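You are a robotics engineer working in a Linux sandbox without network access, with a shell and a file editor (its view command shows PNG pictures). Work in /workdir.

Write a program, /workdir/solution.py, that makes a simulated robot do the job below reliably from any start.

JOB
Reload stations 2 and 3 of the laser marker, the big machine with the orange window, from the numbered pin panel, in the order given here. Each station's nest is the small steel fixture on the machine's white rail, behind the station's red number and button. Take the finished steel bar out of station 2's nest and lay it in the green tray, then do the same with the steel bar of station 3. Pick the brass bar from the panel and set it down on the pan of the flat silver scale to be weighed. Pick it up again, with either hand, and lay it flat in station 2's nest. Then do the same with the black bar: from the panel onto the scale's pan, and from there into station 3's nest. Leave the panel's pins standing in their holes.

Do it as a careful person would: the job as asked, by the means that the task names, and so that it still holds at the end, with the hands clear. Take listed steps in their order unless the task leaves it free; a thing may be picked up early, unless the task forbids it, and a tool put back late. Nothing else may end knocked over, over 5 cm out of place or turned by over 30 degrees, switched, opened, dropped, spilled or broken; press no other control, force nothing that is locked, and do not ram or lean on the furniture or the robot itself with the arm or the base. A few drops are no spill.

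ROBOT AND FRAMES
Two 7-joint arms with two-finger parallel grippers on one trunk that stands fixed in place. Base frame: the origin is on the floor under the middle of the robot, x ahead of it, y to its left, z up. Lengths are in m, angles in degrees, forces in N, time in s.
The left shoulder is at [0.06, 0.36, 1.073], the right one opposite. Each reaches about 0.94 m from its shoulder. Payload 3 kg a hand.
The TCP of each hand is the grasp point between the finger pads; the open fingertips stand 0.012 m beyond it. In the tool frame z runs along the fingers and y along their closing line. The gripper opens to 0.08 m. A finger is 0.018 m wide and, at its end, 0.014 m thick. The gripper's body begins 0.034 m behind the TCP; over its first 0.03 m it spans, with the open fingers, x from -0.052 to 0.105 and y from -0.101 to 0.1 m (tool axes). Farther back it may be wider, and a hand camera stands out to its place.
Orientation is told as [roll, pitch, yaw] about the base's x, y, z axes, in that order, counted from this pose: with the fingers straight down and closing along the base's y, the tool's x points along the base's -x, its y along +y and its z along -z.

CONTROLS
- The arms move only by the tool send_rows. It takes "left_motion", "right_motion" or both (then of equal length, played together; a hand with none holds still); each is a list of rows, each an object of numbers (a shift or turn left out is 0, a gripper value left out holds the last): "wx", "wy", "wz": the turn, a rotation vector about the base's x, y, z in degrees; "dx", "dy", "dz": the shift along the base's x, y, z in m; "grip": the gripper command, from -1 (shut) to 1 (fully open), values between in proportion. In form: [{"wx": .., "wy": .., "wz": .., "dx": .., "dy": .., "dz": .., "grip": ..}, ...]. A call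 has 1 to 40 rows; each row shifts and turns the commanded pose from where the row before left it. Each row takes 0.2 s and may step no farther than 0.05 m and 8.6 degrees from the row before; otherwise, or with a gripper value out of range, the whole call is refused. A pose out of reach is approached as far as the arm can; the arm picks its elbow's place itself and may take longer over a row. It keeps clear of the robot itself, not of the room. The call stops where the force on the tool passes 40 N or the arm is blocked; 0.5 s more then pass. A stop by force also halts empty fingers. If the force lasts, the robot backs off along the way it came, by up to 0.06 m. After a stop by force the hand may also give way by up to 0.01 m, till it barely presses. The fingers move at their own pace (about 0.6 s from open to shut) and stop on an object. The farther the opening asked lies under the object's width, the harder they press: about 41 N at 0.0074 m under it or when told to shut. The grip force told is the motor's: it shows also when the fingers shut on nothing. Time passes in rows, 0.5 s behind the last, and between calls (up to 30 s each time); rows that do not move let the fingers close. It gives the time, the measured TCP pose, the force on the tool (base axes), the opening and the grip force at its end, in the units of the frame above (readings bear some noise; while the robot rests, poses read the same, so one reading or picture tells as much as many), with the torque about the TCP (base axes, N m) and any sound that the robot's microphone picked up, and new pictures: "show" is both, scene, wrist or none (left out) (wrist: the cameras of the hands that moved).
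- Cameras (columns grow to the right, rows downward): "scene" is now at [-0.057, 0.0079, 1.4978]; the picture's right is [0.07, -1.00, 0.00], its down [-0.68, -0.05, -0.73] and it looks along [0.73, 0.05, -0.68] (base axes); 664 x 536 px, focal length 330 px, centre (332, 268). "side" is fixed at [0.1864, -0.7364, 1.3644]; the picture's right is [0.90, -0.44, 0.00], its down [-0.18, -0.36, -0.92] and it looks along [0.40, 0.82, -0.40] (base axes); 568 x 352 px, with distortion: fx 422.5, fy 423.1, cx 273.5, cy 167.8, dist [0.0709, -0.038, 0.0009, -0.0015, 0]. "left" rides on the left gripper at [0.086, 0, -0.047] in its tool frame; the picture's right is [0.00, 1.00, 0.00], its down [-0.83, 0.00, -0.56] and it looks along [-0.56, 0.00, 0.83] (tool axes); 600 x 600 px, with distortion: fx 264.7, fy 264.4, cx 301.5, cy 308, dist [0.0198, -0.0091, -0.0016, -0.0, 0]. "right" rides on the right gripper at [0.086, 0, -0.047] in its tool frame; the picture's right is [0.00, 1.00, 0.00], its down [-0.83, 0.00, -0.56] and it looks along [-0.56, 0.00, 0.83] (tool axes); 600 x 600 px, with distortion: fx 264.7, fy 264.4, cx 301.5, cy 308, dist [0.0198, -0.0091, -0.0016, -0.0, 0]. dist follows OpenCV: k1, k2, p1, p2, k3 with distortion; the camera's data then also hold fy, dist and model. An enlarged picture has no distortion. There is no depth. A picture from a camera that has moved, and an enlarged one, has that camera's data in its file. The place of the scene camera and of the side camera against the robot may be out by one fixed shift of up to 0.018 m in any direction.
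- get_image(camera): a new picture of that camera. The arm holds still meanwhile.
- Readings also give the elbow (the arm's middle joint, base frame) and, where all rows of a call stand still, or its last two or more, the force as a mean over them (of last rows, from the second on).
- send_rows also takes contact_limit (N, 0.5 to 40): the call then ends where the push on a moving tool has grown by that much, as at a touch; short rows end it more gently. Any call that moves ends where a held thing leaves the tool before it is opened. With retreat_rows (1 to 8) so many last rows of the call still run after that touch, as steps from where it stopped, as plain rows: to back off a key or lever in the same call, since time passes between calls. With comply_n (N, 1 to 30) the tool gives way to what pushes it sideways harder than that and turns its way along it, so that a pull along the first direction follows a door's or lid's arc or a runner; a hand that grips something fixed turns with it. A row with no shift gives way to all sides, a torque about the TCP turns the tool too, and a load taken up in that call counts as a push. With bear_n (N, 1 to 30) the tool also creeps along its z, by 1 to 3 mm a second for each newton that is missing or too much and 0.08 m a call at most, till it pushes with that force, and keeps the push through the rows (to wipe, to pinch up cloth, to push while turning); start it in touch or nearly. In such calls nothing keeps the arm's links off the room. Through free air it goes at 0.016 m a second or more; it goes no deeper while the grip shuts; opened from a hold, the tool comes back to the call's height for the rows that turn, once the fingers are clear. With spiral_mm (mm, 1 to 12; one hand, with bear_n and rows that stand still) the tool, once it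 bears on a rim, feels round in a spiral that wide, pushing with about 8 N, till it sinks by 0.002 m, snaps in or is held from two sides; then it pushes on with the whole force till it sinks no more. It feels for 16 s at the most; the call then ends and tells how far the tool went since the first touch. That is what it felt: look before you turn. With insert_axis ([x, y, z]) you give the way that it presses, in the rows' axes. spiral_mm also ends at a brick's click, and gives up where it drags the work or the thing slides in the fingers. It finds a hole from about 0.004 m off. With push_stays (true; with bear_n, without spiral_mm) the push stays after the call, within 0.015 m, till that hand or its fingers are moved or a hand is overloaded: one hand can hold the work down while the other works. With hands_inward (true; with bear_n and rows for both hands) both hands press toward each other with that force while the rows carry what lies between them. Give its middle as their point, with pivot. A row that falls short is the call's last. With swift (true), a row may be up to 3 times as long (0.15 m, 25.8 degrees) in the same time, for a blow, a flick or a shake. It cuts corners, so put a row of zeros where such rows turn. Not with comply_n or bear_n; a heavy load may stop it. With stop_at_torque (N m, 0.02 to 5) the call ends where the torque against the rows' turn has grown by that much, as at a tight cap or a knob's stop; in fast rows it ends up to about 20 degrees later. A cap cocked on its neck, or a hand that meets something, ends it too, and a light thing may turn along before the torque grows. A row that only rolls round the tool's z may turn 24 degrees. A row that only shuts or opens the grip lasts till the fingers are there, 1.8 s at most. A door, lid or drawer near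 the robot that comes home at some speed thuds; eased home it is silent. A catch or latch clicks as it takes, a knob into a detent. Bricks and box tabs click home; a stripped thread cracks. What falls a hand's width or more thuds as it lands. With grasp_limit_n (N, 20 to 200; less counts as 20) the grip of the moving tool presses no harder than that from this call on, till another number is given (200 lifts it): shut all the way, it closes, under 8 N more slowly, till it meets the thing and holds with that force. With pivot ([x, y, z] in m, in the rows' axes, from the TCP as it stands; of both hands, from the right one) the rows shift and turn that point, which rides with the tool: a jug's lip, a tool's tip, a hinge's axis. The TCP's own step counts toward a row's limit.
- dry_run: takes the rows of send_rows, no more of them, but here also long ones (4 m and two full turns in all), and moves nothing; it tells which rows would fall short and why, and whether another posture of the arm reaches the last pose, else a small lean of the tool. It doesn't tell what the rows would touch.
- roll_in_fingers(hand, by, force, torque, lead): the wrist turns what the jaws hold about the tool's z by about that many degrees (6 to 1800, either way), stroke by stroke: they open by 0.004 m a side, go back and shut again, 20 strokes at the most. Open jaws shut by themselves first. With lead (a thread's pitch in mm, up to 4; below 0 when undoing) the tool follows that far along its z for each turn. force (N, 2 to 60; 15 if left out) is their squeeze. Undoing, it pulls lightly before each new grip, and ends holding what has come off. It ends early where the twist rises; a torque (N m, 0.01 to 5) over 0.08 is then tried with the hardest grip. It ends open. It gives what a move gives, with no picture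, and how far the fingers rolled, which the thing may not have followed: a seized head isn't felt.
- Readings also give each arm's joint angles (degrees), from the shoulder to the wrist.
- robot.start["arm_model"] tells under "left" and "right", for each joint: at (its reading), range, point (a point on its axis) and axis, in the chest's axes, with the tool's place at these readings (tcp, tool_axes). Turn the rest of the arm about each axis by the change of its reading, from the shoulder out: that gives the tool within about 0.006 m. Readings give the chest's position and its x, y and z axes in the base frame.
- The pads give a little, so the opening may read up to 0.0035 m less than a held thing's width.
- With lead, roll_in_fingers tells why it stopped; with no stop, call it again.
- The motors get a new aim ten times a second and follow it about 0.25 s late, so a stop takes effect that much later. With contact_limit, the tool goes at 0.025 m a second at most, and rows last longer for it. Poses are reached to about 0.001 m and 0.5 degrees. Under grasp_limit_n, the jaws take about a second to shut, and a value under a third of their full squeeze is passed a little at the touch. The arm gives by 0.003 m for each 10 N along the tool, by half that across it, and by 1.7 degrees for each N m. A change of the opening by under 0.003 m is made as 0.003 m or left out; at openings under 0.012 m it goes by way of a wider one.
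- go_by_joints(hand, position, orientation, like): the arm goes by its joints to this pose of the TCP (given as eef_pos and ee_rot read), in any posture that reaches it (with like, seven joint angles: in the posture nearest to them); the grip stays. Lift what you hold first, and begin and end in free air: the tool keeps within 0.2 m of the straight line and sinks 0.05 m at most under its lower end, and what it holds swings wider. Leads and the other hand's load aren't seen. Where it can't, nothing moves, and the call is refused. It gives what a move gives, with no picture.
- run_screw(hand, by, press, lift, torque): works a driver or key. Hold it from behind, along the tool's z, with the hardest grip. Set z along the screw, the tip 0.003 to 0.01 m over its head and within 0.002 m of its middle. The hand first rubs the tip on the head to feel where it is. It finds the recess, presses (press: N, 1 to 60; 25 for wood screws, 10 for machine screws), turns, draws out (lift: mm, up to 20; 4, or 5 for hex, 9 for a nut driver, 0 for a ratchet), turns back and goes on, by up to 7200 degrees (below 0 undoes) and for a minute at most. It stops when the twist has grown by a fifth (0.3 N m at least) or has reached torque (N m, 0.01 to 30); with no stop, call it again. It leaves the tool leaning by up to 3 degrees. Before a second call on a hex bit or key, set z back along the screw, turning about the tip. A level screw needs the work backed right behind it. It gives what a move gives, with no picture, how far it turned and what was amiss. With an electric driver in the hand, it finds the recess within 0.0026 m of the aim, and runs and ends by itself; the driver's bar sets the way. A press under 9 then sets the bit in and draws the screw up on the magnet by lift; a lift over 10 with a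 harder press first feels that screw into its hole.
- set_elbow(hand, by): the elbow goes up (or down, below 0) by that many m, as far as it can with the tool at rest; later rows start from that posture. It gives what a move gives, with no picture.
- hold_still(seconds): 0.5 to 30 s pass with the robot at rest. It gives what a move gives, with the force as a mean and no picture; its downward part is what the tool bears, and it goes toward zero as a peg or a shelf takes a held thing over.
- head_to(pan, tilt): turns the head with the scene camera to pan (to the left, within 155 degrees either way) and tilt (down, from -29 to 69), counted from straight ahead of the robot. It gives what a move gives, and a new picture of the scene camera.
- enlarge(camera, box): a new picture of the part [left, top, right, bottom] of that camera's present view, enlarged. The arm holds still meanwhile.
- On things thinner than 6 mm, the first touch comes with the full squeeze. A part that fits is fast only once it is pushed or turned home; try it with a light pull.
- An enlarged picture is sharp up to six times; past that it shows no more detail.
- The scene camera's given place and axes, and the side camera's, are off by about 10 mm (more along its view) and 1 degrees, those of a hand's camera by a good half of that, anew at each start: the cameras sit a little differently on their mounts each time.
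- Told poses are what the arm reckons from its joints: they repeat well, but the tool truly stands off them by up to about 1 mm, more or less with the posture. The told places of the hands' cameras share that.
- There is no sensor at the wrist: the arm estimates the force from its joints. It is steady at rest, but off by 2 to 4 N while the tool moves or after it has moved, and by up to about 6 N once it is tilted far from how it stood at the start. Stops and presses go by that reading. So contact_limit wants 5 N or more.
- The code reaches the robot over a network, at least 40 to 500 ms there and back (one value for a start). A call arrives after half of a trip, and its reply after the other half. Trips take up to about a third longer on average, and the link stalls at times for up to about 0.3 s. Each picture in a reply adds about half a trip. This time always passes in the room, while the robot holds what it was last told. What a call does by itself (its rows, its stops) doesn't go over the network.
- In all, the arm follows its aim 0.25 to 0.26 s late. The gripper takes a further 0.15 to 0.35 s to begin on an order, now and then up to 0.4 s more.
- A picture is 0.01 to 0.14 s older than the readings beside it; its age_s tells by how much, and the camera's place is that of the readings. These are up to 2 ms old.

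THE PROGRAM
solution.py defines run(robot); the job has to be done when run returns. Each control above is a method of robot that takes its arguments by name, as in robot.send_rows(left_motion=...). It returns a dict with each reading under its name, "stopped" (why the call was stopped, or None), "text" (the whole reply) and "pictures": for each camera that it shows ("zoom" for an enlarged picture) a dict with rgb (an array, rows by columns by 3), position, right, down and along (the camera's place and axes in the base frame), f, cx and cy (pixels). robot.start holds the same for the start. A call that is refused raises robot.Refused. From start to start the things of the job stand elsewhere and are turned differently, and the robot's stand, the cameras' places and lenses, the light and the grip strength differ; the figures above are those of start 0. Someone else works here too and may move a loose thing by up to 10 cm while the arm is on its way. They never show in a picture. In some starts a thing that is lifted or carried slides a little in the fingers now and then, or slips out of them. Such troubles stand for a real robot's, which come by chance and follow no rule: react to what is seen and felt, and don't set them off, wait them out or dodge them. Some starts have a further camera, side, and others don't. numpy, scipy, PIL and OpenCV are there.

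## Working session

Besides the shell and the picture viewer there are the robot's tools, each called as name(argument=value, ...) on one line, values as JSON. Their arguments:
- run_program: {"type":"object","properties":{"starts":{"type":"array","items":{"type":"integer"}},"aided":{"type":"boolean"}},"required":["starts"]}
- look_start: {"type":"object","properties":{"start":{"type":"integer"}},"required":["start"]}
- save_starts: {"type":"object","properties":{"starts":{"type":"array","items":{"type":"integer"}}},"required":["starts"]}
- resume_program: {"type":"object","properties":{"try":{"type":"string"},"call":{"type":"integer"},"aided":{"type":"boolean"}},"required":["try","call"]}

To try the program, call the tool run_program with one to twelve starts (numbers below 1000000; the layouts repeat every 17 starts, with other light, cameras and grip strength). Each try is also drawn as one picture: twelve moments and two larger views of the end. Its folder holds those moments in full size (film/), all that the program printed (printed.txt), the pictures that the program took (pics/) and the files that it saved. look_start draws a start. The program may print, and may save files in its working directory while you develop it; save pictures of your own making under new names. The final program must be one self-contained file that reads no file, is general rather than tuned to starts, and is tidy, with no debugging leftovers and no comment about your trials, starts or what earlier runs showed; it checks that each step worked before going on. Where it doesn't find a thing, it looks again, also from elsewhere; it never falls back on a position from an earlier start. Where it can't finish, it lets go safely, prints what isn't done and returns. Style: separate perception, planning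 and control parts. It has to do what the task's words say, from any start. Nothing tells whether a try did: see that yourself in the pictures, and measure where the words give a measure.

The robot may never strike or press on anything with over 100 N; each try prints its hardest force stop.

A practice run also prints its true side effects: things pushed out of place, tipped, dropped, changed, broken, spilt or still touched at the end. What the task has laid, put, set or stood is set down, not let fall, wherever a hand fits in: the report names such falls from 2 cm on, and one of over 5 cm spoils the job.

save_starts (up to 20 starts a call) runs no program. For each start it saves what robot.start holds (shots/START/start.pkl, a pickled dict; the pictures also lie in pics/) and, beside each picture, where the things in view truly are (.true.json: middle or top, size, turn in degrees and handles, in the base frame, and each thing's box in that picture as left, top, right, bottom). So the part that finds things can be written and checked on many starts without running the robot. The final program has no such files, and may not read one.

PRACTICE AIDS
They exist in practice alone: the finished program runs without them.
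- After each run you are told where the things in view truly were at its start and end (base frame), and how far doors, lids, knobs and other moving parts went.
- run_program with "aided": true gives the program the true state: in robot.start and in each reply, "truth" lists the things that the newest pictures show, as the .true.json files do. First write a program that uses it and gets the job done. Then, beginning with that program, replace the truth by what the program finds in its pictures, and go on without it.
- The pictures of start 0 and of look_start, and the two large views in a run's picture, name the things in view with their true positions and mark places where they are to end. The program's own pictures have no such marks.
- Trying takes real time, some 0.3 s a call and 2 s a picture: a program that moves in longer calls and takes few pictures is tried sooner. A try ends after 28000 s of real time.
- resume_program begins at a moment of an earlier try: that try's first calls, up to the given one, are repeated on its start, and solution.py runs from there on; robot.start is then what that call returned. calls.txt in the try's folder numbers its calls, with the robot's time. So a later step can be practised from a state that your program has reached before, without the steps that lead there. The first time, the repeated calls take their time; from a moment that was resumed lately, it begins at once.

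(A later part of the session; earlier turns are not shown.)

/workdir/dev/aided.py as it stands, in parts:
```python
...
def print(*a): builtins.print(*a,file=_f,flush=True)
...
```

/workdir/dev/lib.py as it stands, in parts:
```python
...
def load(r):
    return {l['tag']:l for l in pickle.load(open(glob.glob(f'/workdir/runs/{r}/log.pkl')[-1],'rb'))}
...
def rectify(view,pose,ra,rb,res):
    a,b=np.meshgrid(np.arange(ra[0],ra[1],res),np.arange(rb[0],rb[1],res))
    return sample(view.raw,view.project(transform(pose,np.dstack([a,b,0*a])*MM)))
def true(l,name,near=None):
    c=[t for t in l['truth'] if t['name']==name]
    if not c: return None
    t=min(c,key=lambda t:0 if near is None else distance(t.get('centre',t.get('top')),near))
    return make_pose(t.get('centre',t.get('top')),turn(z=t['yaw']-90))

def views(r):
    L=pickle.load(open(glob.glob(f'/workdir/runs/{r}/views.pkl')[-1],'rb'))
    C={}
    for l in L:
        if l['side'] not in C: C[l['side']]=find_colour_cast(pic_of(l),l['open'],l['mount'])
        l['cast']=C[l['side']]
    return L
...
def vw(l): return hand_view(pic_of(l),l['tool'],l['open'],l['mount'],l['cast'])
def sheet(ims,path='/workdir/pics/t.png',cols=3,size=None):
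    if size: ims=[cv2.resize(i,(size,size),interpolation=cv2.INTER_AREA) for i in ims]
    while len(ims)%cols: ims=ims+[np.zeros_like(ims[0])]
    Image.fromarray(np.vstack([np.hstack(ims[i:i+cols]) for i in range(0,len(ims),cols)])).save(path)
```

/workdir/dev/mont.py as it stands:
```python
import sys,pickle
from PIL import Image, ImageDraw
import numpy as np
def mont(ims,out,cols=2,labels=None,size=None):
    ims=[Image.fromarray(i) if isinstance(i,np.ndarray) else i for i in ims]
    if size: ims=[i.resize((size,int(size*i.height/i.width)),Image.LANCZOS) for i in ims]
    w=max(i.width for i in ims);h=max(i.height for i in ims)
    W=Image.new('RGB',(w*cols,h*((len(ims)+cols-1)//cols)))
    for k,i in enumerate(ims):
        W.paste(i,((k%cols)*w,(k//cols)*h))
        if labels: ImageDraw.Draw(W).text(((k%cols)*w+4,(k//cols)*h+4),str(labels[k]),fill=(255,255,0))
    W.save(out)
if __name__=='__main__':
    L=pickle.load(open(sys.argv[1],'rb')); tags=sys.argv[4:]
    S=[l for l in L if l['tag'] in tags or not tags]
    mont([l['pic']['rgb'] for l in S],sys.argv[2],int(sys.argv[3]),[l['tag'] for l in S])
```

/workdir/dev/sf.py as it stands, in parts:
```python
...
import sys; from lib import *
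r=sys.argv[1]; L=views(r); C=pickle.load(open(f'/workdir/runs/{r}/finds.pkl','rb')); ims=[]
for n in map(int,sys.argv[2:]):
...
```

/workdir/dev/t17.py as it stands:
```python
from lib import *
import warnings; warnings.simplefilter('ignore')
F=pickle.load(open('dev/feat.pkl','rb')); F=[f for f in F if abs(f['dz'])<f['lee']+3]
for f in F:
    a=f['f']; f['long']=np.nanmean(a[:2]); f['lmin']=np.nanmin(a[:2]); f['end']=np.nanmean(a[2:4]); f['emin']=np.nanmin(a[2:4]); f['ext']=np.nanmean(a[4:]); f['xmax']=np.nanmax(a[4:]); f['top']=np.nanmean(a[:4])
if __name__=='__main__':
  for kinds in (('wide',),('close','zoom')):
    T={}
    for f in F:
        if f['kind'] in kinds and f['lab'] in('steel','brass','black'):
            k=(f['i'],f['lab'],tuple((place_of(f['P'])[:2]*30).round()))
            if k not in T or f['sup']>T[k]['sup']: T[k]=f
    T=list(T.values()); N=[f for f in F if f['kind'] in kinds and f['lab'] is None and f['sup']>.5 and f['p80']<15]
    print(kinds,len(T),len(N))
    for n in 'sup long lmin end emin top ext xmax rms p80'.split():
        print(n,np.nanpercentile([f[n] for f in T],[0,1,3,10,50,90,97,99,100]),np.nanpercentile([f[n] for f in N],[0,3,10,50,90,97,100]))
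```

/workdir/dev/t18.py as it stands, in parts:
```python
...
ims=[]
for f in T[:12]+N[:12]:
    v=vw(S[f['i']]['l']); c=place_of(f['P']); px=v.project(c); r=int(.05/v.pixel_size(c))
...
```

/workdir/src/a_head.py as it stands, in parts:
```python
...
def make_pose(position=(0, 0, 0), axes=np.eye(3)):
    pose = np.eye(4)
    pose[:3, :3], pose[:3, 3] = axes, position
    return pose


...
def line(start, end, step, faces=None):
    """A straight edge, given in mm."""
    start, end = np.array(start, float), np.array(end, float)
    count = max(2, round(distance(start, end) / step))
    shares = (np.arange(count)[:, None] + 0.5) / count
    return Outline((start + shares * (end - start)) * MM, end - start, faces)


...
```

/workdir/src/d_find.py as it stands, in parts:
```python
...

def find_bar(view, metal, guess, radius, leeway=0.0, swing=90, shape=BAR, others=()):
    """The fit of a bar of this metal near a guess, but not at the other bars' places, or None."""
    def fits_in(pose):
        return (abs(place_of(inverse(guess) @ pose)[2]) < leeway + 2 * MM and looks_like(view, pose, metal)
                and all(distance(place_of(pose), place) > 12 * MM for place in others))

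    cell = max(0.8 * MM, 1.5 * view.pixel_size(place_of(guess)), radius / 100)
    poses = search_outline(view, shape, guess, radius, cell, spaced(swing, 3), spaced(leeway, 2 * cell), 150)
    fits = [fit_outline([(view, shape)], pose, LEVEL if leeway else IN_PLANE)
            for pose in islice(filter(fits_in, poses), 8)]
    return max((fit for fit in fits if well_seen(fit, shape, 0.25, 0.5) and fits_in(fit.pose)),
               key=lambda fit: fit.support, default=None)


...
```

View /workdir/pics/t.png

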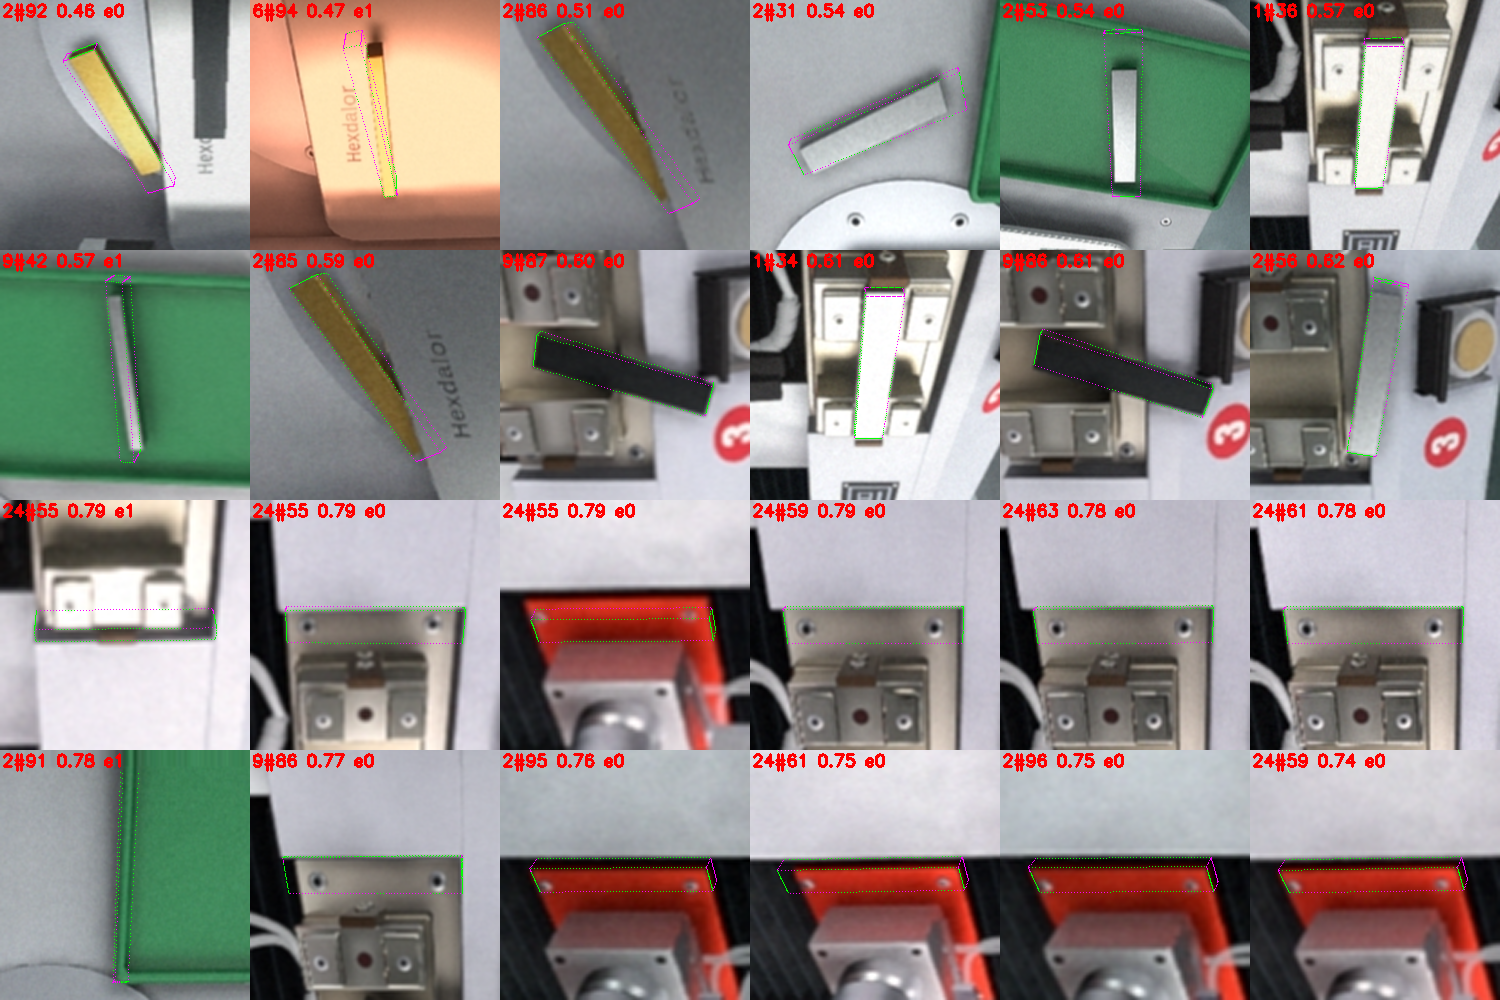

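```bash
cd /workdir; sed -i 's/T\[:12\]+N\[:12\]/T[:int(sys.argv[2])]+N[:int(sys.argv[3])]/' dev/t18.py; python3 dev/t18.py close,zoom 18 0
```

```text
[0.05 0.13 0.38 0.47 0.51 0.51 0.53 0.54 0.54 0.54 0.54 0.54 0.55 0.55 0.56 0.56 0.56 0.56 0.57 0.57 0.57 0.58 0.59 0.6  0.6  0.61 0.61 0.63 0.63 0.64] [0.36 0.35 0.34 0.3  0.29 0.29 0.28 0.27 0.27 0.27 0.27 0.26 0.25 0.24 0.24 0.24 0.24 0.23 0.23 0.23 0.22 0.21 0.21 0.21 0.21 0.21 0.21 0.2  0.2  0.2  0.2  0.2  0.19
 0.19 0.18 0.18 0.17 0.16 0.16 0.16]
9#39 steel 0.02 [0.   0.05 0.22 0.   0.01 0.   0.   0.  ] [ 71. 118.  84.] -8
9#45 steel 0.02 [0.   0.   0.94 0.   0.   0.   0.   0.  ] [ 64. 133.  88.] 4
19#32 steel 0.57 [0.   1.   0.   1.   0.38 0.   0.82 0.  ] [261. 261. 261.] -6
2#34 steel 0.42 [0.22 0.34 0.74 0.75 0.   0.   0.   0.  ] [108. 104. 107.] 1
18#35 steel 0.51 [0.46 0.62 0.   0.96 0.   0.   0.   0.  ] [281. 281. 281.] 4
1#49 steel 0.45 [0.98 0.   0.3  1.   0.   0.   0.   0.  ] [242. 228. 223.] 3
18#44 brass 0.55 [1.  0.  0.  1.  0.3 0.  0.2 0. ] [196. 156.  85.] -5
9#89 black 0.62 [0.84 0.8  0.15 0.   0.   0.   0.   0.  ] [23. 24. 25.] -3
6#101 brass 0.56 [0.91 0.05 1.   0.11 0.   0.14 0.   0.04] [198. 198. 115.] -8
20#39 brass 0.55 [0.52 0.64 0.   1.   0.1  0.   0.   0.  ] [174. 138.  74.] 2
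19#48 brass 0.56 [0.45 0.68 0.   1.   0.   0.   0.25 0.  ] [174. 137.  74.] 4
9#90 black 0.59 [0.79 0.84 0.   0.37 0.   0.07 0.   0.07] [24. 26. 26.] -3
17#48 brass 0.55 [0.46 0.7  0.   1.   0.07 0.   0.07 0.  ] [190. 151.  81.] 3
9#29 steel 0.49 [0.59 0.34 0.82 0.73 0.   0.   0.   0.  ] [113. 107. 111.] 3
17#32 steel 0.62 [0.   0.96 0.   1.   0.   0.   0.3  0.  ] [234. 226. 220.] -5
25#36 brass 0.58 [0.83 0.32 0.   1.   0.   0.   0.   0.  ] [274. 274. 169.] 3
2#34 steel 0.54 [0.51 0.09 0.85 0.85 0.   0.   0.   0.  ] [110. 106. 109.] -4
3#40 brass 0.55 [0.52 0.52 0.3  0.96 0.   0.   0.   0.  ] [263. 263. 170.] 4
```

View /workdir/pics/t.png

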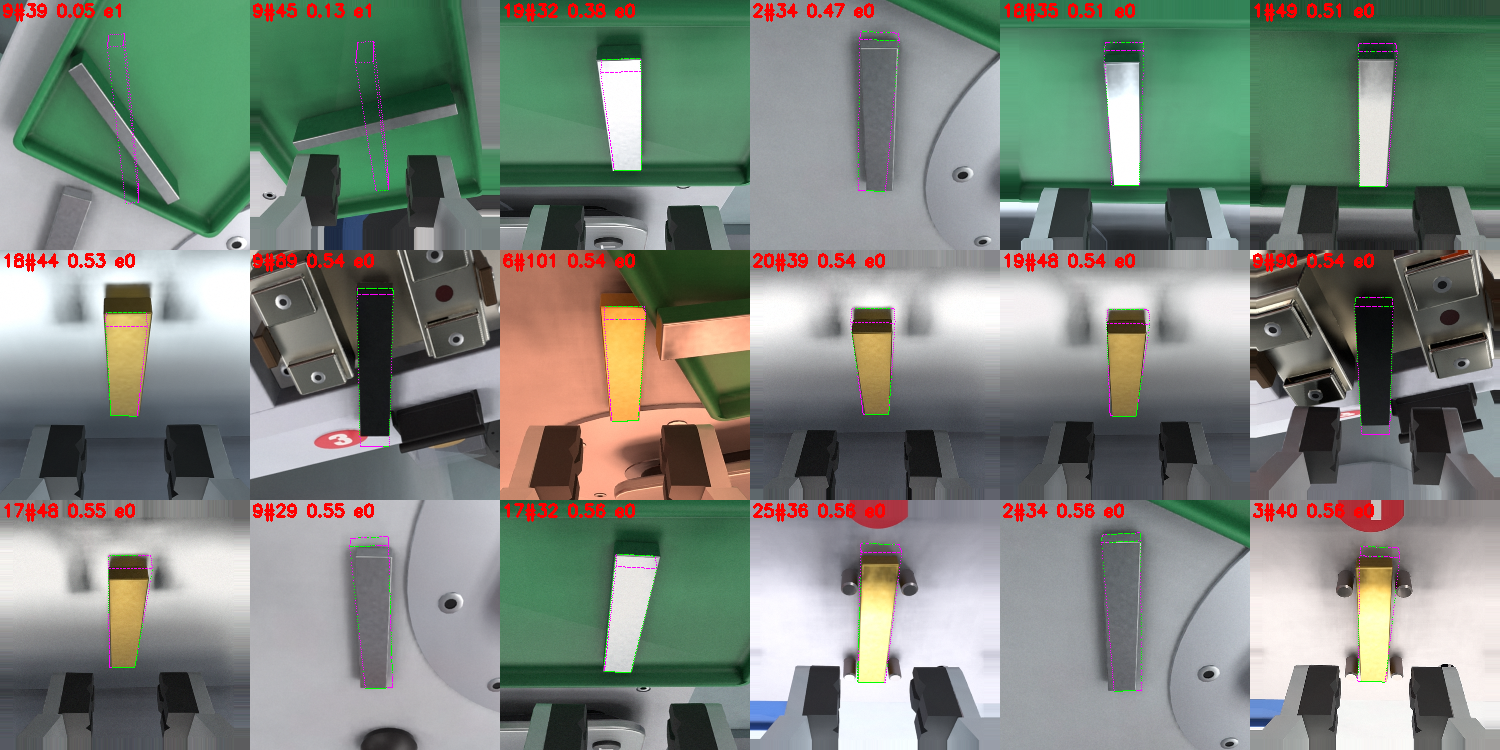

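```bash
cd /workdir; grep -h "MOVED b" runs/01[012]_*/trace.txt | awk '{$2="";print}' | head -40; grep -l "MOVED b" runs/01[012]_*/trace.txt; python3 - <<'E'
import json,glob,numpy as np
R=np.array([[1,1,0],[-1,1,0],[0,0,2**.5]])/2**.5
for n in range(17):
    f=glob.glob(f'shots/{n}/pics/*scene*.true.json')
    T=json.load(open(f[0])); T=T if isinstance(T,list) else T.get('things',T)
    if n==0:
        for t in T: print({k:v for k,v in t.items() if k in('name','size','centre','top','yaw')}) if any(w in t['name'] for w in('panel','scale','tray','knob','pedestal')) else 0
    g=lambda nm:[t for t in T if t['name']==nm][0]
    P=lambda t:R@np.array(t.get('centre',t.get('top')))*1e3
    try: print(n,(P(g('brass bar'))-P(g('parts scale pan'))).round(),g('brass bar')['yaw'],g('parts scale pan')['yaw'],(P(g('done tray'))-P(g('parts scale pan'))).round(),g('done tray')['yaw'],[(P(t)-P(g('brass bar'))).round() for t in T if 'panel' in t['name']][:1])
    except Exception as e: print(n,e)
E
```

```text
206.8  MOVED brass bar [27.6 54.4 0. ] 136.0
137.6  MOVED brass bar [ 2.1 29. 0. ] 136.0
139.6  MOVED brass bar [ 4.2 66.5 -1. ] 137.0
220.1  MOVED black aluminium bar [-31.8 -62.9 1. ] 136.0
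runs/011_start1/trace.txt
runs/011_start3/trace.txt
runs/012_start23/trace.txt
{'name': 'done tray', 'top': [0.358, 0.052, 0.879], 'size': [0.182, 0.092], 'yaw': 135.0}
{'name': 'parts scale pan', 'top': [0.537, 0.121, 0.894], 'size': [0.146, 0.14], 'yaw': -135.0}
0 [270.   8.  71.] 135.0 -135.0 [-175.   78.  -15.] 135.0 []
1 [270.  17.  71.] 135.0 -135.0 [-175.   78.  -15.] 135.0 []
2 [271.  29.  71.] 135.0 -135.0 [-175.   77.  -14.] 135.0 []
3 [269.  11.  71.] 135.0 -135.0 [-175.   78.  -15.] 135.0 []
4 [284. 163.  71.] 135.0 -135.0 [-175.   79.  -15.] 135.0 []
5 [284. 161.  71.] 135.0 -135.0 [-175.   78.  -15.] 135.0 []
6 [270.  10.  71.] 135.0 -135.0 [-175.   78.  -15.] 135.0 []
7 [270.  30.  71.] 135.0 -135.0 [-175.   78.  -14.] 135.0 []
8 [284. 161.  71.] 135.0 -134.0 [-177.   78.  -15.] 135.0 []
9 [270.  28.  71.] 135.0 -135.0 [-176.   78.  -15.] 135.0 []
10 [271.  21.  71.] 135.0 -135.0 [-175.   77.  -15.] 135.0 []
11 [284. 161.  71.] 135.0 -134.0 [-178.   78.  -15.] 135.0 []
12 [270.  33.  71.] 135.0 -135.0 [-175.   78.  -14.] 135.0 []
13 [270.  18.  71.] 135.0 -135.0 [-175.   78.  -15.] 135.0 []
14 [271.  -1.  71.] 135.0 -135.0 [-175.   78.  -15.] 135.0 []
15 [284. 163.  71.] 135.0 -134.0 [-178.   78.  -15.] 135.0 []
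16 [284. 162.  71.] 135.0 -135.0 [-175.   78.  -15.] 135.0 []
```

```bash
cd /workdir; cat > dev/t19.py <<'E'
from lib import *
ims=[]
for r in ('012_start17','012_start21'):
    L=views(r); C=pickle.load(open(f'runs/{r}/finds.pkl','rb'))
    g=[a[1] for name,n,a,k,res in C if name=='find_bar' and a[0]=='brass'][0]
    l=[l for l in L if l['side']=='left' and l['f']<400][0]; v=vw(l)
    im=rectify(v,g@make_pose((0,0,-.003)),(-400,200),(-300,300),1).copy()
    for k in range(0,600,50): cv2.line(im,(k,0),(k,8),(255,0,0)); cv2.line(im,(0,k),(8,k),(255,0,0)); cv2.putText(im,str(k-400),(k,20),0,.4,(255,0,0)); cv2.putText(im,str(k-300),(10,k+4),0,.4,(255,0,0))
    ims.append(im)
sheet(ims,cols=2)
E
python3 dev/t19.py
```

```text
(no output)
```

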